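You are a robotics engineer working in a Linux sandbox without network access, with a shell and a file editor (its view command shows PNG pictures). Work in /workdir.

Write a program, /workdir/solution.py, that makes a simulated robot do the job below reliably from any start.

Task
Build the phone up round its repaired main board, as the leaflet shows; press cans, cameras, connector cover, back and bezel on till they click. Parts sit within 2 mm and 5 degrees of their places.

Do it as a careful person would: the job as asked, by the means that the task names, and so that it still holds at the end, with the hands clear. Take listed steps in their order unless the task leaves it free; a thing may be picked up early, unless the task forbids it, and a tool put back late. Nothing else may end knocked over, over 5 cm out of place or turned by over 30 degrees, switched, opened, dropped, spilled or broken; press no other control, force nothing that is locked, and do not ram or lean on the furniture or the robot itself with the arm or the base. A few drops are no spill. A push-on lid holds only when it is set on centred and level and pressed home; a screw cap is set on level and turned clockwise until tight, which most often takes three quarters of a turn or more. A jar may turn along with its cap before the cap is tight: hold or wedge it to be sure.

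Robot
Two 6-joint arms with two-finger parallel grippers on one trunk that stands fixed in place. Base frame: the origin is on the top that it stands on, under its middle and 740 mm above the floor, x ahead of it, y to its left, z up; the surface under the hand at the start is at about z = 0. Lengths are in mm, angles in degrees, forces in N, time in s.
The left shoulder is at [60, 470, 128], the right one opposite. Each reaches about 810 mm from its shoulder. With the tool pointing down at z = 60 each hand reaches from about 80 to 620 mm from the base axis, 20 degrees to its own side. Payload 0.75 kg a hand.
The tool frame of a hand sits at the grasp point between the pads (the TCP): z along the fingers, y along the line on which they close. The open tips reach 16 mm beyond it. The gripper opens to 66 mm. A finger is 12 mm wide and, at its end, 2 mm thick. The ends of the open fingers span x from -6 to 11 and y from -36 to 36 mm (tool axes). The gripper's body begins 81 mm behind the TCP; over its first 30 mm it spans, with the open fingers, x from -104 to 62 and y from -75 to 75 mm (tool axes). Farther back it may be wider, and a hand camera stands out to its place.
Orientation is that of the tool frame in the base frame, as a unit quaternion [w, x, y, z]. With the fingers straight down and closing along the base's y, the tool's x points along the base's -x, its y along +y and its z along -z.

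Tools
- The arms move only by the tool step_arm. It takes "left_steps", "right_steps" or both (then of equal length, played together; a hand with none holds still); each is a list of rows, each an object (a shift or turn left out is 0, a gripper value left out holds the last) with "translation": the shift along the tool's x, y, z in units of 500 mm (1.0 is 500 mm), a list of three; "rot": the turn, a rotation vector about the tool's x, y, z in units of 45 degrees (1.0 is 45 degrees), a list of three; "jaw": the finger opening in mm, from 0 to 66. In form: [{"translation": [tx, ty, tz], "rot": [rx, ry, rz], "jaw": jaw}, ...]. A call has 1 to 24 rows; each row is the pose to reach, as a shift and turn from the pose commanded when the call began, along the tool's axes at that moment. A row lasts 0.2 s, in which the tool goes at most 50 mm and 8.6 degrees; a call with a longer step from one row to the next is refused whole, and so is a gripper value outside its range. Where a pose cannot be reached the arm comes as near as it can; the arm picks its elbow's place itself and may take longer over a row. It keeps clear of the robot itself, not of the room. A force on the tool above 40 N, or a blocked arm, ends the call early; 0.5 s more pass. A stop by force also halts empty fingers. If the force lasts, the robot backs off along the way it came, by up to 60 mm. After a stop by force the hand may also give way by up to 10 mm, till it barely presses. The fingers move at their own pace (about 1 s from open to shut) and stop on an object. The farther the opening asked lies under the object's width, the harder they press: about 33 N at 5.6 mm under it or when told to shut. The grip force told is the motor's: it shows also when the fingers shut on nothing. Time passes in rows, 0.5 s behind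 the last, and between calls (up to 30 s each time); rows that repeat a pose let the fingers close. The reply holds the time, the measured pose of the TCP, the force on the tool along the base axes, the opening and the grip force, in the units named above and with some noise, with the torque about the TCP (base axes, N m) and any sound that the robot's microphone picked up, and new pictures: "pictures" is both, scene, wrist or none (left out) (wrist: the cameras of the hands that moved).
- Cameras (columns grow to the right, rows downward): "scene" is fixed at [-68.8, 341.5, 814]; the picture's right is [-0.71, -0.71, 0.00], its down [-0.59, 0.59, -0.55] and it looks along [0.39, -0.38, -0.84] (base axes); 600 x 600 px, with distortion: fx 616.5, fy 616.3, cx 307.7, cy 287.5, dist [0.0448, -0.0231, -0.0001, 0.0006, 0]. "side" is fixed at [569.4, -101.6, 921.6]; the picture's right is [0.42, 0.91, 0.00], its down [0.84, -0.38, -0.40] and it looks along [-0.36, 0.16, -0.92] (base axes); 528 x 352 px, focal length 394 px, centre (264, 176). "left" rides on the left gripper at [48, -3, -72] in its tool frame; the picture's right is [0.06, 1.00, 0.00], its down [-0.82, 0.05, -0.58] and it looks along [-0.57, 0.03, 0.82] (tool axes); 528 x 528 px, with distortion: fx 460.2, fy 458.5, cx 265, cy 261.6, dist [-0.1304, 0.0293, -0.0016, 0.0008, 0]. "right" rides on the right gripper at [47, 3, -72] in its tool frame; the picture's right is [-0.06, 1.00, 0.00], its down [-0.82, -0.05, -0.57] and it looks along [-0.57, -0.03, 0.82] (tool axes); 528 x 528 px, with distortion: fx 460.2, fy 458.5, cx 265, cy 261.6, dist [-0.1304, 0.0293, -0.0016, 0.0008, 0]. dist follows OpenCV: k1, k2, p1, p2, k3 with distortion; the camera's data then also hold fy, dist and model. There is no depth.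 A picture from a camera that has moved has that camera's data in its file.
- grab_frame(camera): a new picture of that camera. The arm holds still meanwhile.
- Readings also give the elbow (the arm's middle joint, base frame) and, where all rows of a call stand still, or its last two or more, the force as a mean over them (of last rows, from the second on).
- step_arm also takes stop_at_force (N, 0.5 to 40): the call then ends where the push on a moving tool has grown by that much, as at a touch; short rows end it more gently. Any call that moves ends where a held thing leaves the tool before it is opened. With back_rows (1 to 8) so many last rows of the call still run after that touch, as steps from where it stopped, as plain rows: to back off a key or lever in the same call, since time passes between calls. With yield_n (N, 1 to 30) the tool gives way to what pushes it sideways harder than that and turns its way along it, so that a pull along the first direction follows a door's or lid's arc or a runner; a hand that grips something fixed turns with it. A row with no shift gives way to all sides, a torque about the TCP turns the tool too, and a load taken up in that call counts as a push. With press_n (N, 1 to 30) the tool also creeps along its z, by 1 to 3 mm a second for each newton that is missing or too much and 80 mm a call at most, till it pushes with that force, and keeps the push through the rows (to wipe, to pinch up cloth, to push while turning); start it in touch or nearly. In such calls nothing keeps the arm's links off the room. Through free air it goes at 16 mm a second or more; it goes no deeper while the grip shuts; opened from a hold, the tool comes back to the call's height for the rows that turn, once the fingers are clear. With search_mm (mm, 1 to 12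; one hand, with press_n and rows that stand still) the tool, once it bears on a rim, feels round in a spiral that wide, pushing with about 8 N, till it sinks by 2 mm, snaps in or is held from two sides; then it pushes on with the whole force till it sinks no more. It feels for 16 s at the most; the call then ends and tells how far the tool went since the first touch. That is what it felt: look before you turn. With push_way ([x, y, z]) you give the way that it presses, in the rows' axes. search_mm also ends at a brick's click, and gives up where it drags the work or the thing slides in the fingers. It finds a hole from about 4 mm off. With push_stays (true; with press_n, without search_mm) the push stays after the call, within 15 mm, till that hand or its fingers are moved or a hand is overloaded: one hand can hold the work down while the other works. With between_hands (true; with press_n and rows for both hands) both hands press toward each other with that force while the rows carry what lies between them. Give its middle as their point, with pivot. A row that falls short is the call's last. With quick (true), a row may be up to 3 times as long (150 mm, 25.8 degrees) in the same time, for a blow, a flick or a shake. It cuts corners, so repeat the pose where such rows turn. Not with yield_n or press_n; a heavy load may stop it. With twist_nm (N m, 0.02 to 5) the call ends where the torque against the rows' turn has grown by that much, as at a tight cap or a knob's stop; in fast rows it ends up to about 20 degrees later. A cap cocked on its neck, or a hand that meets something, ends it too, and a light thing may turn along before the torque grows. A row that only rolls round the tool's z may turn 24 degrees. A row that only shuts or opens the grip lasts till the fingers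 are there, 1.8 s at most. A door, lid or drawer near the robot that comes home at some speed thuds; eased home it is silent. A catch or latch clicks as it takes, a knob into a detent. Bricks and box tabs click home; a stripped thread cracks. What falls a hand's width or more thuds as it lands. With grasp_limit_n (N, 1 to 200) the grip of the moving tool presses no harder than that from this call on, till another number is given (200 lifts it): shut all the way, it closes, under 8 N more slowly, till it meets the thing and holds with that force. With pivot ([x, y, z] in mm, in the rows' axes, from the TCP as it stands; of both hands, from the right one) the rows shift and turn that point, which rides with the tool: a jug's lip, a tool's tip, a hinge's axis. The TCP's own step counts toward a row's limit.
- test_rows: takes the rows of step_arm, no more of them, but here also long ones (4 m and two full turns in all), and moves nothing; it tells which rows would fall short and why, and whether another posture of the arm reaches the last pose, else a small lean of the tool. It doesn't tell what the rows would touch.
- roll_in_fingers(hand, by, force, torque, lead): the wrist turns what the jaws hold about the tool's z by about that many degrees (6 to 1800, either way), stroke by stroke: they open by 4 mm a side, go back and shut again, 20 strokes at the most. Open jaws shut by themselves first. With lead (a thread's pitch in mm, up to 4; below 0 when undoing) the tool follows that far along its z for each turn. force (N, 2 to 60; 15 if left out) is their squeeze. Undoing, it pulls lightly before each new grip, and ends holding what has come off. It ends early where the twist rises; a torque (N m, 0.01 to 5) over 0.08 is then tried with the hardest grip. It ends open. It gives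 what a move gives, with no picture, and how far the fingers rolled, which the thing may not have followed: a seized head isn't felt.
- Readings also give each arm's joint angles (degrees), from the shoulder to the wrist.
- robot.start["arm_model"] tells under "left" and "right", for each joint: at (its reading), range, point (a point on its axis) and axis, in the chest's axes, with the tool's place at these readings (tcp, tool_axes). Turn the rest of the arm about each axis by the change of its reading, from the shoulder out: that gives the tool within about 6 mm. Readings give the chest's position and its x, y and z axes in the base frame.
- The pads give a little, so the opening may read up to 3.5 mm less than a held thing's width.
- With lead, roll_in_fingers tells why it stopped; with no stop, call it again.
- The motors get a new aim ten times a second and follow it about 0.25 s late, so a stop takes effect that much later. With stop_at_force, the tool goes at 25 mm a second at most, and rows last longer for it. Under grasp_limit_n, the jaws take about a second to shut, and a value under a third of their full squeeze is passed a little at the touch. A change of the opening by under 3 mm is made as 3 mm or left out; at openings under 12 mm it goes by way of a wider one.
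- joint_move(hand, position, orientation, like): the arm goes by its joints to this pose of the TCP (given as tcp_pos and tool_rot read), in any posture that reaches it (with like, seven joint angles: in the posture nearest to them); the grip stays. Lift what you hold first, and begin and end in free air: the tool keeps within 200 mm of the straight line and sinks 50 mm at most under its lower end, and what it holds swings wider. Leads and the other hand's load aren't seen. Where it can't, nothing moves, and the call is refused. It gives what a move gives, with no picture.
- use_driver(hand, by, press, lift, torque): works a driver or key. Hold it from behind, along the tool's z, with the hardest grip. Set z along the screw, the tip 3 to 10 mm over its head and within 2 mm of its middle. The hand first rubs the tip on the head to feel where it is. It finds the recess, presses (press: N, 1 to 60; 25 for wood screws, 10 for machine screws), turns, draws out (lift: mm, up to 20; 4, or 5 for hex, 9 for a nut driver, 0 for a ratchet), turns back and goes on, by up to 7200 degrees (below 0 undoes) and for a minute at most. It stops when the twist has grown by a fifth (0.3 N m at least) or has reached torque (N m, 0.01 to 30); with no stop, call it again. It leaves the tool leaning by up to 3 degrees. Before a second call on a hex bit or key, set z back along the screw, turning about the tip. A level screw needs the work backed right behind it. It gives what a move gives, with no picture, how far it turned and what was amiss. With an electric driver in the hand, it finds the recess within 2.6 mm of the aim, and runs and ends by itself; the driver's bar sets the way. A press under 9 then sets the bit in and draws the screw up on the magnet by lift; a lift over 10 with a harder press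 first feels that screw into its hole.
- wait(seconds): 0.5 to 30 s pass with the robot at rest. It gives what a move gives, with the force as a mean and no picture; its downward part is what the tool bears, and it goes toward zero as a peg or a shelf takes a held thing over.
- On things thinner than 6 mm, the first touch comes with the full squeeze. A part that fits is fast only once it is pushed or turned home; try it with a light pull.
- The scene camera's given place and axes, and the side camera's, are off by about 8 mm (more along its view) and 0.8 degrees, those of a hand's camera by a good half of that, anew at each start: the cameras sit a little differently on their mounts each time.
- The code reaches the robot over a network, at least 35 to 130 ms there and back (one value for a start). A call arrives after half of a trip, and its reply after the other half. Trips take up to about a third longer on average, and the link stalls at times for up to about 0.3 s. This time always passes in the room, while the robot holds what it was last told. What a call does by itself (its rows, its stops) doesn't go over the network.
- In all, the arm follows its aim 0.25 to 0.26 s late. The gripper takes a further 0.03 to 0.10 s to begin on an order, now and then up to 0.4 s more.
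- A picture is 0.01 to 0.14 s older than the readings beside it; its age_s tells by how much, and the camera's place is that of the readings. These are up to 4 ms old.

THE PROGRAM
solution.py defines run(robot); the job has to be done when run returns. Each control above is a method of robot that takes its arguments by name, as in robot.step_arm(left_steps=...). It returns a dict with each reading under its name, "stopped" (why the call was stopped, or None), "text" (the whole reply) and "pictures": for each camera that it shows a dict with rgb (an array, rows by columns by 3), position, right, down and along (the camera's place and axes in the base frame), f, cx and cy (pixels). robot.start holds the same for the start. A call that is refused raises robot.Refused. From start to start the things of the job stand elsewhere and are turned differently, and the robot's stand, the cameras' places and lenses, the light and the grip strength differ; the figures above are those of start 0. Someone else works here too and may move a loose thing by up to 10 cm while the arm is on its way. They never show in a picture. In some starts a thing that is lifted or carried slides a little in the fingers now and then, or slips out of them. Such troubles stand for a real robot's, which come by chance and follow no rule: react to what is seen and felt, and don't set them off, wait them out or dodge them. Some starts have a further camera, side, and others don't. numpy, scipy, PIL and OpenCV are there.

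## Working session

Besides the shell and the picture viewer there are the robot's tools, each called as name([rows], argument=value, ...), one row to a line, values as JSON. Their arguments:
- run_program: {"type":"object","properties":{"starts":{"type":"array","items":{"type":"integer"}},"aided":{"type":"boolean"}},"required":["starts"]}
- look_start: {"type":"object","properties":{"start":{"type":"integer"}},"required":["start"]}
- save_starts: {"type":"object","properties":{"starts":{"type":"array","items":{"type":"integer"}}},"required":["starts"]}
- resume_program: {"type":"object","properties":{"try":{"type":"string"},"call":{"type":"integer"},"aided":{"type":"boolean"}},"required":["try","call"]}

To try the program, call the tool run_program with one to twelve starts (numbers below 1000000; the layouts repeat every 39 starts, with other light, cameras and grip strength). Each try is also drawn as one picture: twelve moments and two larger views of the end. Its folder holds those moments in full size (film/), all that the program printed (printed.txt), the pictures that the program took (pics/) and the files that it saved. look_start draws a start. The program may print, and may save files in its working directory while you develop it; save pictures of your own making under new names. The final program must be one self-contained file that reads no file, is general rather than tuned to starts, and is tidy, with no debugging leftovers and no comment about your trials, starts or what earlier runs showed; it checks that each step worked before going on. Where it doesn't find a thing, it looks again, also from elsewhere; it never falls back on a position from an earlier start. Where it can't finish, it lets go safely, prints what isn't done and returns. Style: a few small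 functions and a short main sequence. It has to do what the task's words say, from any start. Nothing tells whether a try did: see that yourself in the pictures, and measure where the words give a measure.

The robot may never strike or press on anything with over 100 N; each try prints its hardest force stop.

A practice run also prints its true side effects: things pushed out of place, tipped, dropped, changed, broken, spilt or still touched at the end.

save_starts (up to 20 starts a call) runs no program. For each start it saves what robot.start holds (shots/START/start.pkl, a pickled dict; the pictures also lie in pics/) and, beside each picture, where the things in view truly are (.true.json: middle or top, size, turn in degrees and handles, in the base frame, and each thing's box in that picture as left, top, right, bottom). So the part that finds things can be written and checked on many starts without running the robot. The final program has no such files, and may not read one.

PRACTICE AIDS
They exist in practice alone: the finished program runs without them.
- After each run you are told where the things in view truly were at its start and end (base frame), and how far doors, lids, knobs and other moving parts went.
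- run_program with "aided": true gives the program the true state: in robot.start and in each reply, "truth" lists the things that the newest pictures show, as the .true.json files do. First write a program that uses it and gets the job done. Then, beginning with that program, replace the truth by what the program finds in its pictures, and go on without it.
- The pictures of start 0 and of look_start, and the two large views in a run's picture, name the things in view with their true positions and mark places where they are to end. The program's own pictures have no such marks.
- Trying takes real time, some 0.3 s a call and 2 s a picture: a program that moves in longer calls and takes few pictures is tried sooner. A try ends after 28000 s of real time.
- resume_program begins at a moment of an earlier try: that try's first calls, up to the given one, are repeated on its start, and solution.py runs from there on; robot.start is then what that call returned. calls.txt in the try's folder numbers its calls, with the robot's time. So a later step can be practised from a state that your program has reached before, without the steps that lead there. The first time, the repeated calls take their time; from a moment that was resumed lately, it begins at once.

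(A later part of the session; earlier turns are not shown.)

```bash
cd /workdir && cat src/00_head.py src/10_geom.py src/30_vision.py
```

```text
"""Builds the phone up part by part, with the hand cameras guiding every pick and every placing."""
import re
from dataclasses import dataclass

import cv2
import numpy as np
from numpy.linalg import inv, norm, solve
from scipy.linalg import block_diag
from scipy.spatial.transform import Rotation


class Trouble(Exception):
    """A step did not work."""


# ---------------------------------------------------------------- geometry (mm, degrees)


def turn(axis, degrees):
    return cv2.Rodrigues(np.radians(degrees) * np.eye(3)["xyz".index(axis)])[0]


def pose(xyz=(0, 0, 0), rot=np.eye(3)):
    T = np.eye(4)
    T[:3, :3], T[:3, 3] = rot, xyz
    return T


def flat(x=0, y=0, z=0, yaw=0):
    return pose((x, y, z), turn("z", yaw))


def twist(v):
    """The pose of a shift and a rotation vector."""
    return pose(v[:3], cv2.Rodrigues(np.radians(v[3:]))[0])


def untwist(T):
    return np.r_[T[:3, 3], Rotation.from_matrix(T[:3, :3]).as_rotvec(degrees=True)]


def adjoint(T):
    """Turns a small twist of frame T into the same twist in T's parent."""
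    A = block_diag(T[:3, :3], T[:3, :3])
    A[:3, 3:] = np.radians(np.cross(T[:3, 3], T[:3, :3].T).T)
    return A


def carry(T, points):
    return np.asarray(points) @ T[:3, :3].T + T[:3, 3]


def unit(v):
    return v / (norm(v, axis=-1, keepdims=True) + 1e-9)


def yaw_of(T):
    return np.degrees(np.arctan2(T[1, 0], T[0, 0]))


def tilt_of(T):
    return np.degrees(np.arccos(min(T[2, 2], 1)))


class World:
    """A tree of frames, with a Kalman filter over the errors of all their poses."""

    def __init__(self):
        self.parent, self.nominal, self.error, self.slot = {}, {}, {}, {}
        self.cov = np.zeros((0, 0))

    def put(self, name, parent, T, spread):
        if name not in self.slot:
            self.slot[name] = slice(len(self.cov), len(self.cov) + 6)
            self.cov = np.pad(self.cov, (0, 6))
        self.parent[name], self.nominal[name], self.error[name] = parent, T, np.eye(4)
        self.cov[self.slot[name]] = self.cov[:, self.slot[name]] = 0
        self.loosen(name, spread)

    def move(self, name, parent, spread):
        """Hang a frame on another parent, where it is now."""
        change = np.eye(len(self.cov))
        change[self.slot[name]] = self.lever(name, parent)
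        self.cov = change @ self.cov @ change.T
        self.nominal[name], self.error[name], self.parent[name] = self.at(name, parent), np.eye(4), parent
        self.loosen(name, spread)

    def loosen(self, name, spread):
        self.cov[self.slot[name], self.slot[name]] += np.diag(np.square(spread))

    def chain(self, name):
        """Each frame from the root down to this one, with its pose in the base frame."""
        if name is None:
            return [(None, np.eye(4))]
        above = self.chain(self.parent[name])
        return above + [(name, above[-1][1] @ self.nominal[name] @ self.error[name])]

    def at(self, name, within=None):
        return inv(self.chain(within)[-1][1]) @ self.chain(name)[-1][1]

    def lever(self, name, within):
        """How the errors of all frames twist one frame as seen from another."""
        H, back = np.zeros((6, len(self.cov))), inv(self.at(name))
        for end, sign in (name, 1), (within, -1):
            for frame, T in self.chain(end)[1:]:
                H[:, self.slot[frame]] += sign * adjoint(back @ T)
        return H

    def doubt(self, name, within):
        H = self.lever(name, within)
        return H @ self.cov @ H.T + 1e-6 * np.eye(6)

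    def correct(self, name, within, fit):
        """Take in where a picture showed one frame within another."""
        total = np.zeros(len(self.cov))
        for _ in range(3):
            H, miss = self.lever(name, within), untwist(inv(fit.pose) @ self.at(name, within))
            gain = self.cov @ H.T @ inv(np.eye(6) + fit.information @ H @ self.cov @ H.T)
            step = gain @ (fit.pull - fit.information @ (miss - H @ total)) - total
            total += step
            for frame, slot in self.slot.items():
                self.error[frame] = self.error[frame] @ twist(step[slot])
        self.cov -= gain @ fit.information @ H @ self.cov
        self.cov = (self.cov + self.cov.T) / 2


# ---------------------------------------------------------------- seeing

EDGE_NOISE = 1.2


def outline(x, y, w, h, r, spacing):
    """Points round a rounded rectangle, and the outward normals there."""
    points, normals = [], []
    for k, (u, v) in enumerate([(1, 1), (-1, 1), (-1, -1), (1, -1)]):
        corner = np.array([u * (w / 2 - r), v * (h / 2 - r)])
        n = int(np.ceil(r * 1.57 / spacing))
        a = np.pi / 2 * (k + (np.arange(n) + .5) / max(n, 1))
        arc = np.c_[np.cos(a), np.sin(a)]
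        out = np.array([(0, 1), (-1, 0), (0, -1), (1, 0)][k])
        length = (h if k % 2 else w) - 2 * r
        n = int(round(length / spacing))
        along = np.outer((np.arange(n) + .5) / max(n, 1) * length, (-out[1], out[0]))
        points += [corner + r * arc, corner + r * out + along]
        normals += [arc, np.tile(out, (n, 1))]
    return np.vstack(points) + (x, y), np.vstack(normals)


class Body:
    """A rigid thing as a height map of rounded rectangles, each painted over the ones before."""
    CELL = .1

    def __init__(self, bottom, shapes):
        self.bottom, self.shapes = bottom, shapes
        self.tops = np.array([-np.inf] + [s[5] for s in shapes])
        self.colours = np.array([(0, 0, 0)] + [s[6] for s in shapes], float)
        self.metal = np.array([False] + [s[6] in METALS for s in shapes])
        self.flank = np.array([1] + [np.nan if s[6] == TIN else .8 for s in shapes])  # tin sides mirror the ground
        self.half = np.max([np.abs(s[:2]) + np.array(s[2:4]) / 2 for s in shapes], 0) + 1
        self.map = np.zeros((2 * self.half / self.CELL).astype(int)[::-1], np.uint8)
        for k, shape in enumerate(shapes, 1):
            rim = (outline(*shape[:5], self.CELL)[0] + self.half) / self.CELL
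            cv2.fillConvexPoly(self.map, rim.astype(np.int32), k)
        self.levels = np.unique(np.r_[self.tops[1:], np.arange(bottom, self.tops.max(), .3)])[::-1]
        self.points, self.tangents = map(np.vstack, zip(*map(self.edges, range(len(shapes)))))

    def at(self, xy):
        cell = ((xy + self.half) / self.CELL).astype(int)
        return self.map[cell[..., 1].clip(0, len(self.map) - 1), cell[..., 0].clip(0, self.map.shape[1] - 1)]

    def edges(self, k):
        """Points on the upper and lower edges of one shape, with the edges' directions."""
        shape = self.shapes[k]
        size = max(shape[2:4])
        xy, out = outline(*shape[:5], np.clip(size / 40, min(size / 8, .7), 3))
        inner, outer = self.at(xy - .2 * out), self.at(xy + .2 * out)
        high = np.maximum(self.tops[inner], self.tops[outer])
        low = np.minimum(self.tops[inner], self.tops[outer]).clip(self.bottom)
        own = (inner == k + 1) & (outer <= k)
        step = own & (high - low > .3)
        tangent = np.c_[-out[:, 1], out[:, 0], 0 * high]
        return np.r_[np.c_[xy, high][own], np.c_[xy, low][step]], np.r_[tangent[own], tangent[step]]

    def cast(self, T, rays, gleam):
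        """Depth and colour where the camera's rays meet this body, whose pose in the camera is T."""
        eye, rays = inv(T)[:3, 3], rays @ T[:3, :3]
        depth, colour = np.full(len(rays), np.inf), np.zeros((len(rays), 3))
        t = (self.levels - eye[2]) / np.minimum(rays[:, 2:], -1e-3)
        ends = eye[:2] + t[:, [0, -1], None] * rays[:, None, :2]
        near = np.flatnonzero(((ends.min(1) < self.half) & (ends.max(1) > -self.half)).all(1) & (t[:, 0] > 0))
        shape = self.at(eye[:2] + t[near, :, None] * rays[near, None, :2])
        inside = self.tops[shape] >= self.levels
        hit = np.flatnonzero(inside.any(1))
        level = inside[hit].argmax(1)
        shape = shape[hit, level]
        shade = np.where(self.tops[shape] > self.levels[level], self.flank[shape], np.where(self.metal[shape], gleam, 1))
        depth[near[hit]], colour[near[hit]] = t[near[hit], level], self.colours[shape] * shade[:, None]
        return depth, colour.clip(0, 250)


class View:
    """One picture. A scene is a list of bodies, each with its pose in the camera."""

    def __init__(self, picture):
        self.rgb = cv2.GaussianBlur(picture["rgb"].astype(np.float32), (0, 0), .7)
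        self.f = np.array([picture["f"], picture.get("fy", picture["f"])])
        self.centre = np.array([picture["cx"], picture["cy"]])
        self.dist = picture.get("dist", np.zeros(5))
        axes = np.array([picture["right"], picture["down"], picture["along"]]).T
        self.given = pose(picture["position"], Rotation.from_matrix(axes).as_matrix())
        self.clear = np.zeros(self.rgb.shape[:2], np.uint8)
        self.clear[4:-4, 4:-4] = 1

    def pixels(self, points):
        k1, k2, p1, p2, k3 = self.dist
        x, y = np.moveaxis(points[..., :2] / np.maximum(points[..., 2:], 1e-3), -1, 0).clip(-1.2, 1.2)
        r = x * x + y * y
        radial = 1 + r * (k1 + r * (k2 + r * k3))
        return np.stack([x * radial + 2 * p1 * x * y + p2 * (r + 2 * x * x),
                         y * radial + 2 * p2 * x * y + p1 * (r + 2 * y * y)], -1) * self.f + self.centre

    def sample(self, uv, blur=0):
        image = cv2.GaussianBlur(self.rgb, (0, 0), blur) if blur else self.rgb
        return cv2.remap(image, uv.astype(np.float32), None, cv2.INTER_LINEAR)

    def shows(self, uv):
        return self.clear[uv[..., 1].clip(0, len(self.clear) - 1).astype(int),
                          uv[..., 0].clip(0, self.clear.shape[1] - 1).astype(int)] > 0

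    def edges(self, body, T, scene, gleam):
        """The edge points of a body that should show in a scene, with the change of colour at each."""
        points, tangents = carry(T, body.points), body.tangents @ T[:3, :3].T
        shown = self.shows(self.pixels(points))
        points, aside = points[shown], self.aside(points[shown], tangents[shown])
        rays = np.r_[points + 1.3 * aside, points - 1.3 * aside] / np.tile(points[:, 2:], (2, 1))
        depth, colour = np.full(len(rays), np.inf), np.tile(np.array(TABLE, float), (len(rays), 1))
        for other, P in scene:
            d, c = other.cast(P, rays, gleam)
            colour[d < depth], depth = c[d < depth], np.minimum(d, depth)
        ahead, behind = colour.reshape(2, -1, 3)
        contrast = norm(unit(ahead) - unit(behind), axis=1) + np.abs(np.log(ahead.sum(1) / behind.sum(1)))
        good = (norm(ahead - behind, axis=1) > 22) & (contrast > .25)
        good &= np.abs(depth.reshape(2, -1).min(0) - points[:, 2]) < 1 + points[:, 2] / 150
        return Edges(self, T, points[good], aside[good], (ahead - behind)[good])

    def aside(self, points, tangents):
        """A step of one pixel across each edge."""
        return unit(np.cross(points, tangents)) * points[:, 2:] / self.f[0]

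    def spot(self, camera, pattern, scale, middle, reach):
        """Poses, best first, at which a pattern lies flat within reach of a point, each with its likeness."""
        filled = np.where(self.clear[..., None], self.rgb, np.median(self.rgb[::4, ::4], (0, 1))).astype(np.float32)
        filled = tints(cv2.GaussianBlur(filled, (0, 0), .4 * scale * self.f[0] / norm(camera[:3, 3] - middle)))
        size = np.array(pattern.shape[1::-1])
        spread, finds = int(reach / scale), []
        grid = lattice(size + 2 * spread, scale)
        for yaw in np.arange(-180, 180, 5):
            uv = self.pixels(carry(np.float32(inv(camera) @ flat(*middle, yaw)), grid))
            plan = cv2.remap(filled, np.float32(uv), None, cv2.INTER_LINEAR, borderMode=cv2.BORDER_REPLICATE)
            likeness = cv2.matchTemplate(plan, pattern, cv2.TM_CCOEFF_NORMED)
            _, best, _, cell = cv2.minMaxLoc(likeness)
            finds.append((best, flat(*middle, yaw) @ flat(*(np.array(cell) - spread) * scale)))
        return sorted(finds, key=lambda find: -find[0])


def tints(rgb):
    """Brightness and two colour differences, which a change of light shifts but hardly stretches."""
    return np.log(rgb + 15) @ np.float32([[.1, .1, .1], [-1, 1, 0], [-.5, -.5, 1]]).T


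def lattice(size, scale):
    x, y = ((np.arange(n) - (n - 1) / 2) * scale for n in size)
    return np.float32(np.dstack([*np.meshgrid(x, y), np.zeros(size[::-1])]))


def plan_of(things, scale, margin, ground):
    """Bodies at their poses, seen from straight above; the first is the largest."""
    size = (2 * (things[0][0].half + margin) / scale).astype(int)
    grid = lattice(3 * size, scale / 3)
    image = np.tile(np.float32(ground), (*grid.shape[:2], 1))
    for body, T in things:
        shape = body.at(carry(inv(T), grid)[..., :2])
        image[shape > 0] = body.colours[shape[shape > 0]]
    return tints(cv2.resize(cv2.GaussianBlur(image, (0, 0), 1.5), size, interpolation=cv2.INTER_AREA))


class Edges:
    """Edge points of one thing, in its own frame, to be matched to a picture."""

    def __init__(self, view, T, points, aside, change):
        self.view, self.change = view, change
        self.points, self.aside = carry(inv(T), points), aside @ T[:3, :3]

    def project(self, T):
        """Places and normals in the picture, and how a twist of pose T shifts each edge along its normal."""
        def pixels(P):
            return self.view.pixels(carry(P, self.points))
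        uv = pixels(T)
        normals = unit(self.view.pixels(carry(T, self.points + self.aside)) - uv)
        return uv, normals, np.stack([((pixels(T @ twist(e / 100)) - uv) * normals).sum(1) * 100
                                      for e in np.eye(6)], 1)

    def offsets(self, uv, normals, reach):
        """How far along its normal each edge truly lies, and a weight for that."""
        line = uv[:, None] + np.arange(-reach - 1, reach + 1.1, .5)[:, None] * normals[:, None]
        value = (self.view.sample(line) * unit(self.change)[:, None]).sum(2)
        slope = (value[:, 2:] - value[:, :-2]) * self.view.shows(line[:, 1:-1])
        steps = np.arange(-reach, reach + .1, .5)
        before, middle, after = slope[:, :-2], slope[:, 1:-1], slope[:, 2:]
        peaks = np.where((middle > before) & (middle >= after) & (before * after != 0), middle, 0)
        best = (np.sqrt(peaks.clip(0)) * np.exp(-(steps / reach) ** 2 / 2)).argmax(1)
        a, b, c, peak = (x[np.arange(len(uv)), best] for x in (before, middle, after, peaks))
        fine = .25 * (a - c) / np.minimum(a - 2 * b + c, -1e-6)
        return steps[best] + fine.clip(-.3, .3), ((peak - 2) / 6).clip(0, 1)

    def scores(self, T, moves, blur):
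        """For each twist of pose T, how well the colours on both sides of the edges match."""
        some = np.linspace(0, len(self.points) - 1, min(len(self.points), 150)).astype(int)
        points, aside, change = self.points[some], self.aside[some] * blur, self.change[some]
        turned = T[:3, :3] @ Rotation.from_rotvec(moves[:, 3:], degrees=True).as_matrix()
        uv = self.view.pixels(np.float32(np.r_[points + aside, points - aside]) @ np.float32(turned).mT
                              + np.float32(carry(T, moves[:, None, :3])))
        ahead, behind = np.split(self.view.sample(uv, blur / 2), 2, axis=1)
        along = ((ahead - behind) * unit(change)).sum(2)
        across = norm(ahead - behind - along[..., None] * unit(change), axis=2)
        seen = np.logical_and(*np.split(self.view.shows(uv), 2, axis=1))
        return (np.tanh(2 * (along - across * (along > 0)) / norm(change, axis=1).clip(40)) * seen).mean(1)

    def search(self, T, doubt):
        """Coarse to fine, the twists of pose T that are worth refining."""
        random, J = np.random.default_rng(0), self.project(T)[2]
        scatter = np.sqrt(((J @ doubt) * J).sum(1).mean())
        if scatter < 1.2:
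            return []

        def draw(cov, count):
            return random.normal(size=(count, 6)) @ np.linalg.cholesky(cov).T
        blur = np.clip(scatter / 3, 1.5, 7)
        moves = 1.3 * draw(doubt, int(np.clip(30 * scatter ** 2, 200, 3000)))
        for _ in range(2 if scatter < 4 else 5):
            odds = self.scores(T, moves, blur) - .002 * ((moves @ inv(doubt)) * moves).sum(1)
            best = moves[np.argsort(-odds)[:16]]
            near = inv(inv(doubt) + 6 * J.T @ J / len(J) / blur ** 2)
            moves, blur = np.r_[best, np.repeat(best, 20, 0) + draw(near, 320)], max(1.5, blur * .7)
        return best[[0, 3, 9]]

    def align(self, T, doubt, move, reaches):
        """Refine a twist of pose T by least squares."""
        prior = inv(doubt)
        for reach in reaches:
            uv, normals, J = self.project(T @ twist(move))
            (offset, weight), step = self.offsets(uv, normals, reach), np.zeros(6)
            noise = EDGE_NOISE ** 2 * max(1, len(uv) / 150)
            for _ in range(4):
                miss = offset - J @ step
                w = weight / (1 + (4 * miss / reach) ** 2) ** 2 / noise
                information = J.T @ (J * w[:, None])
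                step = solve(information + prior, J.T @ (w * offset) - prior @ move)
            move = move + step
        met = (weight > .1) * np.exp(-(miss / 1.2) ** 2)
        share = met.sum() / max(self.view.shows(uv).sum(), .6 * len(uv))
        return Fit(T @ twist(move), share, move, information, prior @ move)

    def fit(self, T, doubt):
        if len(self.points) < 12:
            return Fit(T, np.nan)
        fits = [self.align(T, doubt, move, (4, 3, 2)) for move in (np.zeros(6), *self.search(T, doubt))]
        best = max(fits, key=lambda fit: fit.share - .002 * fit.move @ fit.pull)
        return self.align(T, doubt, best.move, (2, 2))


@dataclass
class Fit:
    """A pose in a picture, the share of edges that met there, and how firmly and which way they pull on it."""
    pose: np.ndarray
    share: float
    move: np.ndarray = None
    information: np.ndarray = None
    pull: np.ndarray = None
```

```bash
cd /workdir && cat src/35_models.py src/40_kin.py src/50_arm.py
```

```text
# ---------------------------------------------------------------- the kit (mm; y runs to the phone's top)

TABLE, MAT, PINK, WHITE = (90, 115, 95), (200, 195, 180), (185, 112, 122), (232, 230, 222)
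STEEL, SHINY, TIN, FLOOR = (140, 140, 142), (185, 183, 178), (140, 140, 135), (92, 96, 100)
DARK, BLACK, GREY, LENS = (42, 42, 42), (22, 22, 22), (80, 80, 82), (30, 35, 65)
BLUE, NAVY, TEAL, CYAN = (45, 60, 175), (35, 58, 90), (40, 80, 88), (50, 138, 143)
GOLD, ORANGE, RED, GREEN = (190, 140, 40), (205, 125, 40), (200, 45, 50), (85, 130, 95)
METALS = STEEL, SHINY, TIN, GOLD
GLEAMS = 1, 1.35, 1.8  # how much brighter metal may look, where it mirrors the light
BOTH = (-1, 1)


def box(w, h, top, colour, x=0, y=0, r=0):
    return x, y, w, h, r, top, colour


def disc(d, top, colour, x=0, y=0):
    return x, y, d, d, d / 2, top, colour


JIG = Body(0, [
    box(111.7, 195.7, 8, STEEL, r=8), box(51, 128, 22, BLACK),
    *[disc(7.2, 9.8, SHINY, 46 * u, 86 * v) for u in BOTH for v in BOTH],
    *[box(7, 13.5, 24.7, BLUE, 36.2 * u, y, .8) for u in BOTH for y in (62, -12)],
    *[box(35.5, 9.2, 26.2, BLUE, 0, 79.2 * v, .8) for v in BOTH]])
FRAME = Body(22.5, [
    box(63.5, 147.3, 31.4, TEAL, r=5.4), box(57.5, 141.3, 25.1, FLOOR, r=3.3),
    *[box(21.8, 9, 27.3, DARK, 18 * u, 66.2) for u in BOTH], box(57.5, 1.5, 27.3, DARK, y=61.9),
    *[box(57.5, 1.5, top, DARK, y=y) for y, top in ((20.8, 30.3), (-33.7, 30.2), (-50.5, 27.3))],
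    *[box(1.4, 54.5, 30.3, DARK, 28.2 * u, -6.45) for u in BOTH], box(1.5, 20, 27.3, DARK, -5.25, -60.7),
    disc(14.3, 26.4, DARK, -17, -42.1), disc(10.5, 25.1, FLOOR, -17, -42.1),
    box(22.6, 15.3, 27.7, SHINY, 16.3, -42.2)])
SHAPES = {
    "main board": [
        box(56.7, 38, 1.5, NAVY, r=2), box(7.1, 11.2, 4.7, GREY, 21.5, 12.5, .5),
        box(15, 15, 1.9, SHINY, -19, 8.9), box(13.2, 13.2, 1.6, NAVY, -19, 8.9),
        box(12.5, 12.5, 1.9, SHINY, -19, -8.1), box(10.7, 10.7, 1.6, NAVY, -19, -8.1),
        box(6.4, 2.2, 1.8, GOLD, -19, 8.9), box(5.1, 2.2, 1.8, GOLD, -19, -8.1),
        box(17.9, 20, 2.1, SHINY, 1, 5), box(15.6, 17.6, 2, DARK, 1, 5),
        box(9.9, 11.9, 2.1, SHINY, 20, -4), box(7.6, 9.6, 2, DARK, 20, -4),
        box(17.8, 4.9, 2.1, GOLD, 1, -13.5), box(15.6, 2.6, 2, DARK, 1, -13.5)],
    "large can": [box(19.9, 22, 2.4, TIN), *[disc(1, 2.4, DARK, 5 * u, 6 * v) for u in BOTH for v in BOTH]],
    "small can": [box(11.8, 14, 2.4, TIN), disc(1, 2.4, DARK)],
    "large camera": [box(12.4, 12.4, 3.6, DARK), box(12.2, 12.2, 3.8, TIN), disc(9.4, 4.1, DARK)],
    "small camera": [box(10, 10, 3.3, DARK), box(9.8, 9.8, 3.5, GOLD), disc(7.5, 3.9, DARK)],
    "connector cover": [box(20, 6.9, 2.2, ORANGE)],
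    "coin motor": [disc(9.7, 3.5, TIN), disc(7.1, 3.6, RED)],
    "earpiece": [box(12.7, 6.8, 3.8, SHINY), box(9.5, 3.5, 3.9, DARK)],
    "charging board": [box(32.5, 18.7, .9, GREEN, r=2.2), box(8.5, 6.8, 3.5, SHINY, -11, -5.2, 1),
                       box(11.1, 4, 1.2, DARK, 7, 4.1)],
    "loudspeaker": [box(21.9, 18.5, 4.7, DARK, r=2.8), box(15.1, 11.2, 4.9, TIN), box(11, 7, 5, GREY)],
    "battery": [box(53, 51.5, 4.1, WHITE, r=1.5), box(52.7, 7.7, 4.1, GOLD, y=21.6)],
    "coil plate": [box(53.7, 51.8, .7, DARK, r=1), disc(43.6, .9, ORANGE), disc(19.7, .9, DARK)],
    "SIM carrier": [box(23.2, 13, 1.4, TIN, -1, r=2), box(12.4, 9, 1.5, WHITE, -1), box(7.9, 6.3, 1.5, GOLD, -1.6),
                    box(2.4, 14.9, 2.2, TEAL, 11.3)],
    "back": [box(60.3, 144.4, 1, CYAN, r=5), disc(8.8, 1, DARK, -19, 50.3), disc(7, 1, DARK, -19, 33.3)],
    "bezel": [box(16.8, 32.9, 2.1, BLACK, r=2.6), disc(12.2, 2.4, TIN, y=8.5), disc(9.7, 2.4, LENS, y=8.5),
              disc(9, 2.4, TIN, y=-8.5), disc(6.5, 2.4, LENS, y=-8.5)]}
# Per hand: the width of its mat, and for each part its place on the mat and the size of its rest.
RESTS = {
    "left": (169.9, {
        "main board": (-35, -85, 41, 18), "earpiece": (48, 35, 7.8, 15.8), "coin motor": (45, -85, 15.9, 6.8),
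        "loudspeaker": (-40, 90, 27.9, 9.9), "charging board": (30, 90, 39.9, 9.9),
        "large can": (-45, -20, 27.9, 10.8), "small can": (0, -20, 19.8, 7.9),
        "connector cover": (48, -20, 8.8, 15.8), "large camera": (-45, 35, 17.8, 7.8),
        "small camera": (0, 35, 15.8, 6.8)}),
    "right": (189.9, {
        "back": (45, -30, 30, 100), "battery": (-50, -80, 31, 31), "coil plate": (-50, 0, 31, 31),
        "SIM carrier": (-62, 85, 14.8, 21.8), "bezel": (10, 90, 8.9, 39.8)})}
REST_TOP = 13
MATS = {side: Body(0, [box(width, 249.9, 5, MAT, r=6.3),
                       *[box(w, h, REST_TOP, PINK, x, y, .5) for x, y, w, h in rests.values()]])
        for side, (width, rests) in RESTS.items()}
BODIES = {name: Body(0, shapes) for name, shapes in SHAPES.items()}


# ---------------------------------------------------------------- the arms

UPPER_ARM, FOREARM, HAND, CRANK = 305.9, 300, 199.8, 11.3
WIDE = 66.
SIGN = {"left": -1, "right": 1}
FLANGE = turn("y", 90)
DOWN = turn("y", 180)
LOWEST, HIGHEST = np.array([-170, -60, 21, -170, 8, -170]), np.array([170, 68, 165, 170, 123, 170])
STIFFNESS = np.array([250, 265, 227, 80, 80, 40])  # N m a radian
OFFSETS = [(.2, .2, 1.2), (.2, .7, .2), (.2, 1.5, .2), (3, .2, .2), (.2, 2.5, .2), (.2, .2, 3)]


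def links(side, q):
    s = SIGN[side]
    return [pose((60, -470 * s, 128), turn("z", s * q[0])), pose(rot=turn("y", q[1] + CRANK - 90)),
            pose((UPPER_ARM, 0, 0), turn("y", q[2] - CRANK)), pose((FOREARM, 0, 0), turn("x", s * q[3])),
            pose(rot=turn("y", q[4])), pose((HAND, 0, 0), turn("x", s * q[5]) @ FLANGE)]


def forward(side, q):
    return np.linalg.multi_dot(links(side, q))


def backward(side, T):
    """The joint angles for a pose of the tool."""
    s = SIGN[side]
    wrist = carry(T, (0, 0, -HAND)) - (60, -470 * s, 128)
    span = min(norm(wrist), UPPER_ARM + FOREARM - .01)
    heading, bend, up = np.degrees([
        np.arctan2(wrist[1], wrist[0]),
        np.arccos((span ** 2 - UPPER_ARM ** 2 - FOREARM ** 2) / (2 * UPPER_ARM * FOREARM)),
        np.arcsin(unit(wrist)[2]) + np.arccos((UPPER_ARM ** 2 + span ** 2 - FOREARM ** 2) / (2 * UPPER_ARM * span))])
    hand = (turn("z", heading) @ turn("y", bend - up)).T @ T[:3, :3] @ FLANGE.T
    a, b, c = Rotation.from_matrix(hand).as_euler("XYX", degrees=True)
    return np.array([s * heading, 90 - CRANK - up, bend + CRANK, s * a, b, s * c])



def sag(q):
    """How far the arm's weight bends each joint."""
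    upper, fore = np.sin(np.radians([q[1] + CRANK, q[1] + q[2]]))
    return np.array([0, 1.13 * upper + .8 * fore, .33 * fore, 0, .08, 0])


def band(q):
    """How far each joint's friction lets it trail its aim."""
    return np.array([.14, .45 + .45 * sag(q)[1], .33, .17, .28, .16])


# A finger's outline near its tip, from the middle of the tip's edge: far side, tip, near side.
FINGER = np.array([[(-5.9, .2, -2.4), (-24.5, 5.4, -53)], [(3.4, 0, 0), (-3.4, -.1, 0)],
                   [(9.6, 12.25, -23.85), (5.3, 2.5, -1.9)]])
FINGER_HULL = np.array([(-5.6, -.6, .6), (5.5, -.6, .6), (5.5, 2.2, .6), (-30, 6, -64), (15.5, 23, -48),
                        (-30, 70, -64), (15.5, 70, -48)])
TIPS = pose((3, 0, 17.3))
FINE, IDLE = [0, 2, 4], [1, 3, 5]


class Arm:
    """Moves the fingertips to true poses, by a model of the arm that the pictures keep correcting."""

    def __init__(self, robot, world, side):
        self.robot, self.world, self.side = robot, world, side
        self.shoulder = links(side, np.zeros(6))[0][:2, 3]
        self.joints = [f"{side} joint {k}" for k in range(6)]
        self.tool, self.tips, self.camera = f"{side} tool", f"{side} tips", f"{side} camera"
        world.put(side, None, np.eye(4), (2, 2, 2, .3, .3, .3))
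        for joint, parent, offset in zip(self.joints, [side] + self.joints, OFFSETS):
            world.put(joint, parent, np.eye(4), (1, 1, 1, *offset))
        self.q, self.clicks = None, 0
        self.take(robot.start)
        self.aim, self.ordered, self.jaw = self.q, self.order(self.q), min(self.opening, WIDE)
        self.mount = inv(forward(side, self.q)) @ View(robot.start["pictures"][side]).given
        world.put(self.camera, self.tool, self.mount, (3.5, 3.5, 3.5, .4, .4, .4))
        world.put(self.tips, self.tool, TIPS, (1, .3, 1.5, .1, .2, .1))

    def note(self, tool):
        """Note a reading of the tool's pose."""
        q = backward(self.side, tool)
        moved, self.q = np.zeros(6) if self.q is None else np.abs(q - self.q), q
        for joint, link, offset, way in zip(self.joints, links(self.side, q), OFFSETS, moved):
            self.world.nominal[joint] = link
            self.world.loosen(joint, np.r_[0, 0, 0, np.greater(offset, .2) * .008 * way ** .5])
        self.world.put(self.tool, self.joints[-1], np.eye(4), (.1, .1, .1, .05, .05, .05))

    def take(self, reply):
        turned = Rotation.from_quat(reply[self.side + "_tool_rot"], scalar_first=True).as_matrix()
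        self.note(pose(reply[self.side + "_tcp_pos"], turned))
        self.reply, self.opening = reply, reply[self.side + "_opening"]
        for sound in re.findall("snap|click|pop", " ".join(re.findall("heard.*", reply.get("text", "")))):
            self.clicks += -1 if sound == "pop" else 1

    def picture(self):
        self.play([self.aim], pictures="wrist")
        return View(self.reply["pictures"][self.side])

    def see(self):
        """A picture from this hand, with the fingers blanked out."""
        view = self.picture()
        for hull in self.both(FINGER_HULL):
            uv = view.pixels(carry(self.world.at(self.tips, self.camera), hull))
            cv2.fillConvexPoly(view.clear, cv2.convexHull(uv.astype(np.int32)), 0)
        return view

    def both(self, points, opening=None):
        """Points of one finger, for both fingers."""
        moved = points + (0, (self.opening if opening is None else opening) / 2, 0)
        return np.array([moved, moved * (1, -1, 1)])

    def see_fingers(self):
        """Learn where the fingers are before the camera; they must stand against a light ground."""
        view, T = self.picture(), self.world.at(self.tips, self.camera)
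        one, other = carry(T, self.both(FINGER))
        start, end = np.r_[one, other[:, ::-1]].transpose(1, 0, 2)
        points = np.linspace(start, end, 14).reshape(-1, 3)
        aside = view.aside(points, np.tile(end - start, (14, 1)))
        fit = Edges(view, T, points, aside, np.full(points.shape, 40.)).fit(T, self.world.doubt(self.tips, self.camera))
        if fit.share > .55:
            self.world.correct(self.tips, self.camera, fit)
        return fit.share

    def reached(self, q):
        """Where the tips truly are at these joint readings."""
        T = self.world.at(self.side)
        for joint, link in zip(self.joints, links(self.side, q)):
            T = T @ link @ self.world.error[joint]
        return T @ self.world.at(self.tips, self.joints[-1])

    def angles(self, goal):
        """The joint readings at which the tips truly have this pose, or None if it is out of reach."""
        q = plain = backward(self.side, goal @ inv(TIPS))
        for _ in range(4):
            q = q + plain - backward(self.side, self.reached(q) @ inv(TIPS))
        good = (q > LOWEST).all() and (q < HIGHEST).all() and norm((self.reached(q) - goal)[:3, 3]) < .3
        return q if good else None

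    def order(self, aim):
        """The pose to command for the joints to rest at these angles."""
        return forward(self.side, aim - sag(aim))

    def swing(self, aim):
        """Go to these joint angles through free air; this also fixes the pose from which later rows count."""
        self.aim, self.ordered = aim, self.order(aim)
        turned = Rotation.from_matrix(self.ordered[:3, :3]).as_quat(scalar_first=True)
        self.take(self.robot.joint_move(hand=self.side, position=list(self.ordered[:3, 3]), orientation=list(turned),
                                        like=list(np.insert(self.aim, 2, 0))))

    def play(self, stations, pace=20, **options):
        """Aim the joints at each set of angles in turn, in rows of at most pace mm."""
        path = []
        for start, end in zip([self.aim] + stations, stations):
            way = gap(forward(self.side, start), forward(self.side, end))
            path += list(np.linspace(start, end, int(max(norm(way[:3]) / pace, norm(way[3:]) / 7)) + 2)[1:])
        while path:
            steps = [untwist(inv(self.ordered) @ self.order(q)) for q in path[:24]]
            rows = [{"translation": list(v[:3] / 500), "rot": list(v[3:] / 45), "jaw": float(self.jaw)} for v in steps]
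            self.aim, path = path[:24][-1], path[24:]
            self.take(self.robot.step_arm(**{self.side + "_steps": rows}, **options))
            if self.reply["stopped"]:
                self.aim = self.q
            self.ordered = self.order(self.aim)
            if self.reply["stopped"]:
                raise Trouble(self.reply["stopped"].split(";")[0])

    def must_reach(self, goal):
        q = self.angles(goal)
        if q is None:
            raise Trouble(f"the {self.side} hand cannot reach there")
        return q

    def lead(self, way, gain=6):
        """How far beyond its goal each joint is aimed, to get there against its friction."""
        return np.clip(gain * way, -.9 * band(self.q), .9 * band(self.q))

    def go(self, *goals, pace=10):
        """Move the tips in straight lines through these poses; they stop within a few millimetres of the last."""
        here, q, stations = self.world.at(self.tips), self.q, []
        for goal in goals:
            way = gap(here, goal)
            count = int(max(norm(way[:3]), 2 * norm(way[3:])) / 35) + 1
            for k in range(1, count + 1):
                before, q = q, self.must_reach(shifted(here, way * k / count))
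                lead = self.lead((q - before) * count)
                stations += [before + lead, q + lead] if k == 1 else [q + lead]
            here = goal
        self.play(stations + [stations[-1], q], pace)

    def settle(self, goal, across=.25, height=.4, spin=.4, point=(0, 0, 0)):
        """Ease the tips, or a point they carry, to a pose close by. A fixed commanded orientation keeps the wrist quiet."""
        def missing():
            return carry(goal, point) - carry(self.world.at(self.tips), point)

        def near(slack):
            return norm(missing()[:2]) < across * slack and abs(missing()[2]) < height * slack

        for _ in range(6):
            if norm(missing()) < 3 and abs(gap(self.world.at(self.tips), goal)[5]) < spin:
                break
            self.go(goal, pace=5)
        rest, lever, even = self.aim, self.lever(), np.eye(6)[:, FINE]
        turns = lever[3:] @ (np.eye(6) - sag_slope(self.q))
        even[IDLE] = -solve(turns[:, IDLE], turns[:, FINE])
        for k in range(20):
            if near(1 + max(k - 8, 0) / 6):
                break
            miss = missing()
            miss[2] -= np.clip(miss[2], -height / 2, height / 2)
            need = np.zeros(6)
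            need[FINE] = solve(lever[:3, FINE], miss)
            rest = rest + even @ (.6 * need[FINE])
            self.play([rest + even @ self.lead(need, 3)[FINE]] * 2)
        self.aim = rest
        return near(2)

    def push(self, q, force):
        """Bend the joints so that the tips, which touch something at these readings, push on it with this force."""
        bend = np.degrees(force @ np.degrees(self.lever()[:3]) / 1000 / STIFFNESS)
        self.play([q + bend + self.lead(bend, 1)] * 2, 3)

    def withdraw(self):
        """Rise clear of the work, whatever came before."""
        here = self.world.at(self.tips)
        inward = unit(self.shoulder - here[:2, 3])
        clear = flat(*inward * 15, max(80 - here[2, 3], 0)) @ here
        self.play([self.q + backward(self.side, goal @ inv(TIPS)) - backward(self.side, here @ inv(TIPS))
                   for goal in (flat(z=min(20, (clear - here)[2, 3])) @ here, clear)], 8)
        self.swing(self.aim)

    def lever(self):
        """How a degree of each joint moves the tips."""
        here = self.reached(self.q)
        return np.stack([gap(here, self.reached(self.q + e / 100)) * 100 for e in np.eye(6)], 1)

    def grip(self, jaw, rows=3, **options):
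        self.jaw = min(jaw, WIDE)
        self.play([self.aim] * rows, **options)


def sag_slope(q):
    return np.stack([sag(q + e) - sag(q) for e in np.eye(6)], 1)


def gap(here, there):
    """The shift and the turn from one pose to another, in the base's axes."""
    return np.r_[(there - here)[:3, 3], untwist(there @ inv(here))[3:]]


def shifted(here, way):
    """The pose that lies this gap away."""
    return pose(here[:3, 3] + way[:3], twist(way)[:3, :3] @ here[:3, :3])
```

```bash
cd /workdir && cat src/60_bench.py src/70_parts.py
```

```text
# ---------------------------------------------------------------- the bench

PARKED = backward("left", pose((250, 380, 217), DOWN))
SEEN = .45  # the share of a thing's edges that must meet the picture


def facing(yaw, pitch=0):
    """Fingers down, turned about the vertical and leaning about the line on which they close."""
    return turn("z", yaw) @ turn("y", pitch) @ DOWN


class Bench:
    """The arms and all that is known of the things before them."""

    def __init__(self, robot):
        self.robot, self.world, self.bodies = robot, World(), {}
        self.arms = {side: Arm(robot, self.world, side) for side in SIGN}
        self.add("jig", JIG, None, np.eye(4), np.zeros(6))
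        self.add("frame", FRAME, "jig", np.eye(4), (.4, .4, .1, .1, .1, .3))
        for side, (_, rests) in RESTS.items():
            self.add(side + " mat", MATS[side], None, np.eye(4), np.zeros(6))
            for name, rest in rests.items():
                self.add(name, BODIES[name], side + " mat", flat(*rest[:2], REST_TOP), (.7, .7, .1, .3, .3, 1.5))

    def add(self, name, body, parent, T, spread):
        self.bodies[name] = body
        self.world.put(name, parent, T, spread)

    def upon(self, name):
        """This thing and all that it carries."""
        return [other for other in self.bodies if name in dict(self.world.chain(other))]

    def fit(self, view, arm, name, T=None, doubt=None):
        scene = {other: (body, self.world.at(other, arm.camera)) for other, body in self.bodies.items()}
        if T is None:
            T, doubt = scene[name][1], self.world.doubt(name, arm.camera)
        scene.update({other: (self.bodies[other], T @ self.world.at(other, name)) for other in self.upon(name)})
        fits = [view.edges(self.bodies[name], T, scene.values(), gleam).fit(T, doubt) for gleam in GLEAMS]
        return max(fits, key=lambda fit: np.nan_to_num(fit.share))

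    def look(self, arm, *names):
        """Correct the poses of these things by a picture. Tells whether the last one was seen."""
        view = arm.see()
        for name in names:
            fit = self.fit(view, arm, name)
            if self.world.parent[name] == arm.tips and fit.share < .8:
                fit = self.follow_slide(view, arm, name, fit)
            if fit.share > SEEN:
                self.world.correct(name, arm.camera, fit)
        return fit.share > SEEN

    def follow_slide(self, view, arm, name, fit):
        """A held part may have slid down between the fingers."""
        slide = np.array([.2, .2, 1.5, 2, 2, .5])
        slid = self.fit(view, arm, name, self.world.at(name, arm.camera),
                        self.world.doubt(name, arm.camera) + np.diag(slide ** 2))
        if slid.share > max(fit.share + .15, SEEN) and slid.move[2] < -.6:
            self.world.loosen(name, slide)
            print("  slid", name, slid.move)
            return slid
        return fit

    def pattern(self, name, scale, margin, ground):
        return plan_of([(self.bodies[other], self.world.at(other, name)) for other in self.upon(name)],
                       scale, margin, ground)

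    def overlook(self):
        """Rough places of the jig and the mats, from the scene camera."""
        view = View(self.robot.grab_frame(camera="scene")["pictures"]["scene"])
        for name, height in ("jig", 22), ("left mat", 10), ("right mat", 10):
            found = view.spot(view.given, self.pattern(name, 3, 5, TABLE), 3, (300, 0, height), 330)[0][1]
            self.world.put(name, None, found @ flat(z=-height), (40, 40, .3, .05, .05, 10))

    def vantage(self, arm, point, distance, yaws):
        """Joint angles at which the camera looks at a point."""
        for yaw in yaws:
            for pitch in 10, 0, -10, -20:
                rot = facing(yaw, pitch)
                q = arm.angles(pose(point - rot @ (np.array([-.33, 0, .94]) * distance - (-45, 0, 89)), rot))
                if q is not None:
                    yield q
                    break

    def survey(self, arm, name, height):
        """Find the jig or a mat with a hand's camera, from its rough place on."""
        ahead = 55 * SIGN[arm.side]
        for q in self.vantage(arm, self.world.at(name)[:3, 3], 260, (ahead, ahead / 3, ahead * 1.6)):
            arm.swing(q)
            view, camera = arm.see(), self.world.at(arm.camera)
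            middle = self.world.at(name)[:3, 3] + (0, 0, height)
            for _, found in view.spot(camera, self.pattern(name, 3, 5, TABLE), 3, middle, 90)[:3]:
                T = inv(camera) @ found @ flat(z=-height)
                for spread in (5, 5, 10, 3, 3, 3), (1, 1, 2, 1, 1, 1):
                    fit = self.fit(view, arm, name, T, np.diag(np.square(spread)))
                    T = fit.pose
                if fit.share > SEEN:
                    self.world.put(name, None, flat(*found[:2, 3], 0, yaw_of(found)), (40, 40, .3, .05, .05, 10))
                    self.world.correct(name, arm.camera, fit)
                    return
        raise Trouble(f"the {name} was not found")



# ---------------------------------------------------------------- picking and placing


@dataclass
class Part:
    name: str
    host: str
    seat: tuple  # where its underside belongs on the host
    across: bool = False  # the fingers close along its x, else along its y
    clicks: bool = False
    hold: tuple = (0, 0)
    depth: float = 4  # how far below its top the fingers reach
    lean: float = 0  # the least that the fingers lean outward
    squeeze: float = 10

    @property
    def side(self):
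        return "left" if self.name in RESTS["left"][1] else "right"


PARTS = [
    Part("main board", "frame", (0, 41.3, 25.1)),
    Part("large can", "main board", (1, 5, 1.5), clicks=True),
    Part("small can", "main board", (20, -4, 1.5), clicks=True),
    Part("large camera", "main board", (-19, 8.9, 1.6), clicks=True),
    Part("small camera", "main board", (-19, -8.1, 1.6), clicks=True),
    Part("connector cover", "main board", (1, -13.5, 1.5), across=True, clicks=True),
    Part("coin motor", "frame", (-17, -42.1, 25.1)),
    Part("earpiece", "frame", (0, 66.8, 25.1), across=True, hold=(0, -1)),
    Part("charging board", "frame", (12.1, -61, 25.1)),
    Part("loudspeaker", "frame", (-17.4, -61, 25.1)),
    Part("battery", "frame", (0, -6.4, 25.1), depth=6, squeeze=25),
    Part("coil plate", "battery", (0, 0, 4.1)),
    Part("SIM carrier", "frame", (19.3, -42.2, 25.1), hold=(14.3, 0), depth=5.7, lean=20),
    Part("back", "frame", (0, 0, 31.2), across=True, clicks=True),
    Part("bezel", "back", (-19, 41.8, 1), across=True, clicks=True)]
CRUISE = 44
FINGER_SKIN = np.array([(x, y, -h) for h in (0, .7, 1.5, 3, 5, 8)
                        for x in np.linspace(-5.3 - .37 * h, 5.2 + .2 * h, 12)
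                        for y in np.linspace(.1 * h - .2, 1.9 + .445 * h, 4)])


def above(T, height):
    return flat(z=height) @ T


def grip_on(body, hold, depth, yaw, lean):
    """The tips' pose on a body, with the middle of what they touch at the hold."""
    rot = facing(yaw, -lean)
    downhill = rot[:, 0] * (-1 if rot[2, 0] > 0 else 1)
    touch = min(10, depth / (1e-6 - downhill[2]))
    return pose((*(hold - downhill[:2] * (5 - touch / 2)), body.tops[1] - depth - 5 * downhill[2]), rot)


def width_in(body, grip):
    return body.shapes[0][2 + np.abs(grip[:2, 1]).argmax()]


def headroom(bench, arm, tips, openings, held):
    """How far this pose of the tips must be raised for the fingers to clear everything."""
    points = carry(tips, np.vstack([arm.both(FINGER_SKIN, opening).reshape(-1, 3) for opening in openings]))
    need = -points[:, 2].min()
    for name, body in bench.bodies.items():
        if name != held:
            local = carry(inv(bench.world.at(name)), points)
            need = max(need, (body.tops[body.at(local[:, :2])] - local[:, 2]).max())
    return need


def reaches(arm, elbow, *goals):
    """Whether the tips can go to these poses and rise from them, with the elbow bent by so much."""
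    return all(q is not None and q[2] > elbow for q in (arm.angles(above(T, h)) for T in goals for h in (0, 30)))


def choose_grip(bench, arm, part):
    """The most upright grip with which the arm reaches both the part and its seat."""
    world, yaw = bench.world, 90 if part.across else 90 + 90 * SIGN[arm.side]
    for lean in np.arange(part.lean, 45, 4):
        grip = grip_on(BODIES[part.name], part.hold, part.depth, yaw, lean)
        if reaches(arm, 50 - lean / 2, world.at(part.name) @ grip, world.at(part.host) @ pose(part.seat) @ grip):
            return grip
    raise Trouble(f"the {part.name} is out of reach")


def travel(arm, goal):
    """Up, across and down to a pose."""
    here = arm.world.at(arm.tips)
    arm.go(*(above(T, max(CRUISE - T[2, 3], 0)) for T in (here, goal)), goal, pace=20)


def offset(world, part):
    """How far the part is from its seat."""
    return untwist(inv(pose(part.seat)) @ world.at(part.name, part.host))


def sights(world, name):
    """The things on which this one rests, from the bottom up, and itself."""
    return [name for name, _ in world.chain(name)[1:]]


def pick(bench, arm, name, grip, squeeze):
    world, width = bench.world, width_in(bench.bodies[name], grip)
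    ground = sights(world, name)

    def goal(height=0):
        return above(world.at(name) @ grip, height)
    arm.jaw = min(width + 9, WIDE)
    travel(arm, goal(30))
    world.loosen(name, (1.5, 1.5, 0, 0, 0, 2.5))
    if not bench.look(arm, *ground):
        raise Trouble(f"the {name} is not where it was")
    arm.go(goal(9))
    bench.look(arm, *ground)
    arm.settle(goal(), .6, .4, 1)
    bench.look(arm, *ground)
    for _ in range(3):
        arm.settle(goal(), .4, .25, 1)
        arm.grip(0, 6, grasp_limit_n=squeeze)
        miss = gap(world.at(arm.tips), goal())
        world.loosen(name, (.6, .6, .05, .3, .3, 1.5))
        bench.look(arm, *ground)
        if abs(miss[2]) < 1 and norm(miss[:2]) < 1.5 and abs(arm.opening - width) < 2.2:
            break
        print("  regrip", name, miss, arm.opening)
        arm.grip(width + 5)
    else:
        raise Trouble(f"the {name} was not gripped")
    world.move(name, arm.tips, (.1, .1, .1, .5, .5, .3))
    arm.go(above(world.at(arm.tips), 28), pace=8)
    bench.look(arm, *ground)
    print("  ok held", name, arm.opening, untwist(world.at(arm.tips, name))[:3], 'tilt %.0f' % (180 - tilt_of(world.at(arm.tips))))


def place(bench, arm, name, host, seat):
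    world = bench.world
    ground = sights(world, host)

    def goal(height=0):
        return above(world.at(host) @ seat @ world.at(arm.tips, name), height)

    def look():
        return bench.look(arm, *ground, name)

    def drop():
        return max(headroom(bench, arm, goal(), (loose - 3, loose), name) + .5, 1.2)
    loose = arm.opening + 3.3
    travel(arm, goal(drop() + 16))
    for below in ground[1:]:
        world.loosen(below, (.2, .2, 0, 0, 0, .2))
    look()
    arm.go(goal(drop() + 7))
    look()
    arm.settle(goal(drop() + 1), .6, 1)
    look()
    arm.settle(goal(drop()))
    look()
    arm.settle(goal(drop()))
    miss, fall, held = gap(world.at(arm.tips), goal(drop())), drop(), untwist(world.at(arm.tips, name))[:3]
    arm.grip(loose)
    world.put(name, host, seat, (.7, .7, .7, 1.5, 1.5, 2))
    arm.go(above(world.at(arm.tips), 25), pace=8)
    arm.grip(WIDE)
    for below in ground[1:]:
        world.loosen(below, (.2, .2, 0, 0, 0, .2))
    seen = look()
    off = untwist(inv(seat) @ world.at(name, host))
    good = seen and norm(off[:2]) < .9 and abs(off[2]) < 1.2 and norm(off[3:]) < 3
    print("  ok" if good else "BAD", "placed", name, "drop %.1f" % fall, held, miss, seen, off)


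def poke(arm, point):
    """The pose of the shut tips on this point, as upright as a well bent arm allows."""
    out = point[:2] - arm.shoulder
    for lean in range(0, 41, 4):
        rot = facing(np.degrees(np.arctan2(out[1], out[0])), -lean)
        touch = pose(point - min(lean, 4) * rot[:, 0], rot)
        if reaches(arm, ELBOW[0], touch):
            break
    return touch


ELBOW = [50]


def press(bench, arm, part):
    world, heard = bench.world, arm.clicks
    ground = sights(world, part.name)

    def touch(height):
        return above(poke(arm, carry(world.at(part.name), (0, 0, BODIES[part.name].tops.max()))), height)
    arm.go(touch(20))
    bench.look(arm, *ground)
    arm.jaw = 0
    arm.go(touch(7))
    arm.settle(touch(.7), .4, .4, 2)
    q, at = arm.q, world.at(arm.tips)
    try:
        for force in range(4, 33, 4):
            arm.push(q, np.array([0, 0, -force]))
            drift = gap(at, world.at(arm.tips))[:3]
            print("  v push", force, drift, arm.reply[arm.side + "_force"])
            if arm.clicks > heard or norm(arm.reply[arm.side + "_force"]) > 33:
                break
        arm.push(q, np.zeros(3))
    except Trouble as trouble:
        print("  press", trouble)
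    arm.go(touch(25), pace=8)
    arm.grip(WIDE)
    for name in ground[1:]:
        world.loosen(name, (.5, .5, .7 * (name == part.name), 0, 0, .7))
    seen = bench.look(arm, *ground)
    print("  ok" if arm.clicks > heard else "BAD", "pressed", part.name, force, "q2 %.0f lean %.0f" % (q[2], 180 - tilt_of(at)), drift, seen, offset(world, part))


WALL = 31.75


def slide_in(bench, arm, part):
    world = bench.world
    ground = "jig", "frame", part.name

    def goal(out, up):
        return world.at("frame") @ flat(out, 0, up) @ pose(part.seat) @ world.at(arm.tips, part.name)

    def nose():
        return carry(world.at(part.name, arm.tips), (-12.6, 0, 0))
    travel(arm, goal(35, 20))
    world.loosen("frame", (.2, .2, 0, 0, 0, .2))
    bench.look(arm, *ground)
    arm.go(goal(33, 4))
    bench.look(arm, *ground)
    for out, up in (30, 1), (27.5, .9), (26, .9), (24.5, .8), (23, .6), (22, .3), (20.5, .2), (18.5, .2), (16, .2), (13.5, .2), (11, .2), (8.5, .2), (6.5, .2), (4.7, .2):
        ok = arm.settle(goal(out, up), .4, .3, .8 if out > 27 else 9, nose())
        world.loosen(part.name, (.05, .05, .05, .1, .3, .1))
        if out < 25:
            world.loosen("frame", (.1, .1, .05, .05, .05, .1))
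        seen = bench.look(arm, *ground[:3 if out > 12 else 2])
        print("  v sim" if ok and seen else "BAD sim", out, ok, seen, offset(world, part), arm.reply["right_force"])
    arm.grip(arm.opening + 6)
    world.move(part.name, "frame", (.3, .2, .1, .3, .3, .5))
    tips = world.at(arm.tips, "frame")
    arm.go(world.at("frame") @ flat(8) @ tips)
    seen = bench.look(arm, *ground)
    print("  ok sim out", seen, offset(world, part))
    arm.grip(0, 5)

    def touch(out):
        return world.at("frame") @ pose((WALL + out + 5, -42.2, 23.5), tips[:3, :3])
    for out in 7, 5, 3, 1.5, .3:
        ok = arm.settle(touch(out), .5, .6, 9)
    arm.push(arm.must_reach(touch(0)), world.at("frame")[:3, 0] * -2)
    print("  ok sim", seen, gap(touch(0), world.at(arm.tips))[:3])
    arm.go(touch(8), above(touch(12), 12))
    arm.grip(WIDE)
    world.put(part.name, "frame", pose(part.seat), (.5, .3, .2, .3, .3, .5))
    world.loosen("frame", (.3, .3, 0, 0, 0, .3))
    bench.look(arm, "jig", "frame")
```

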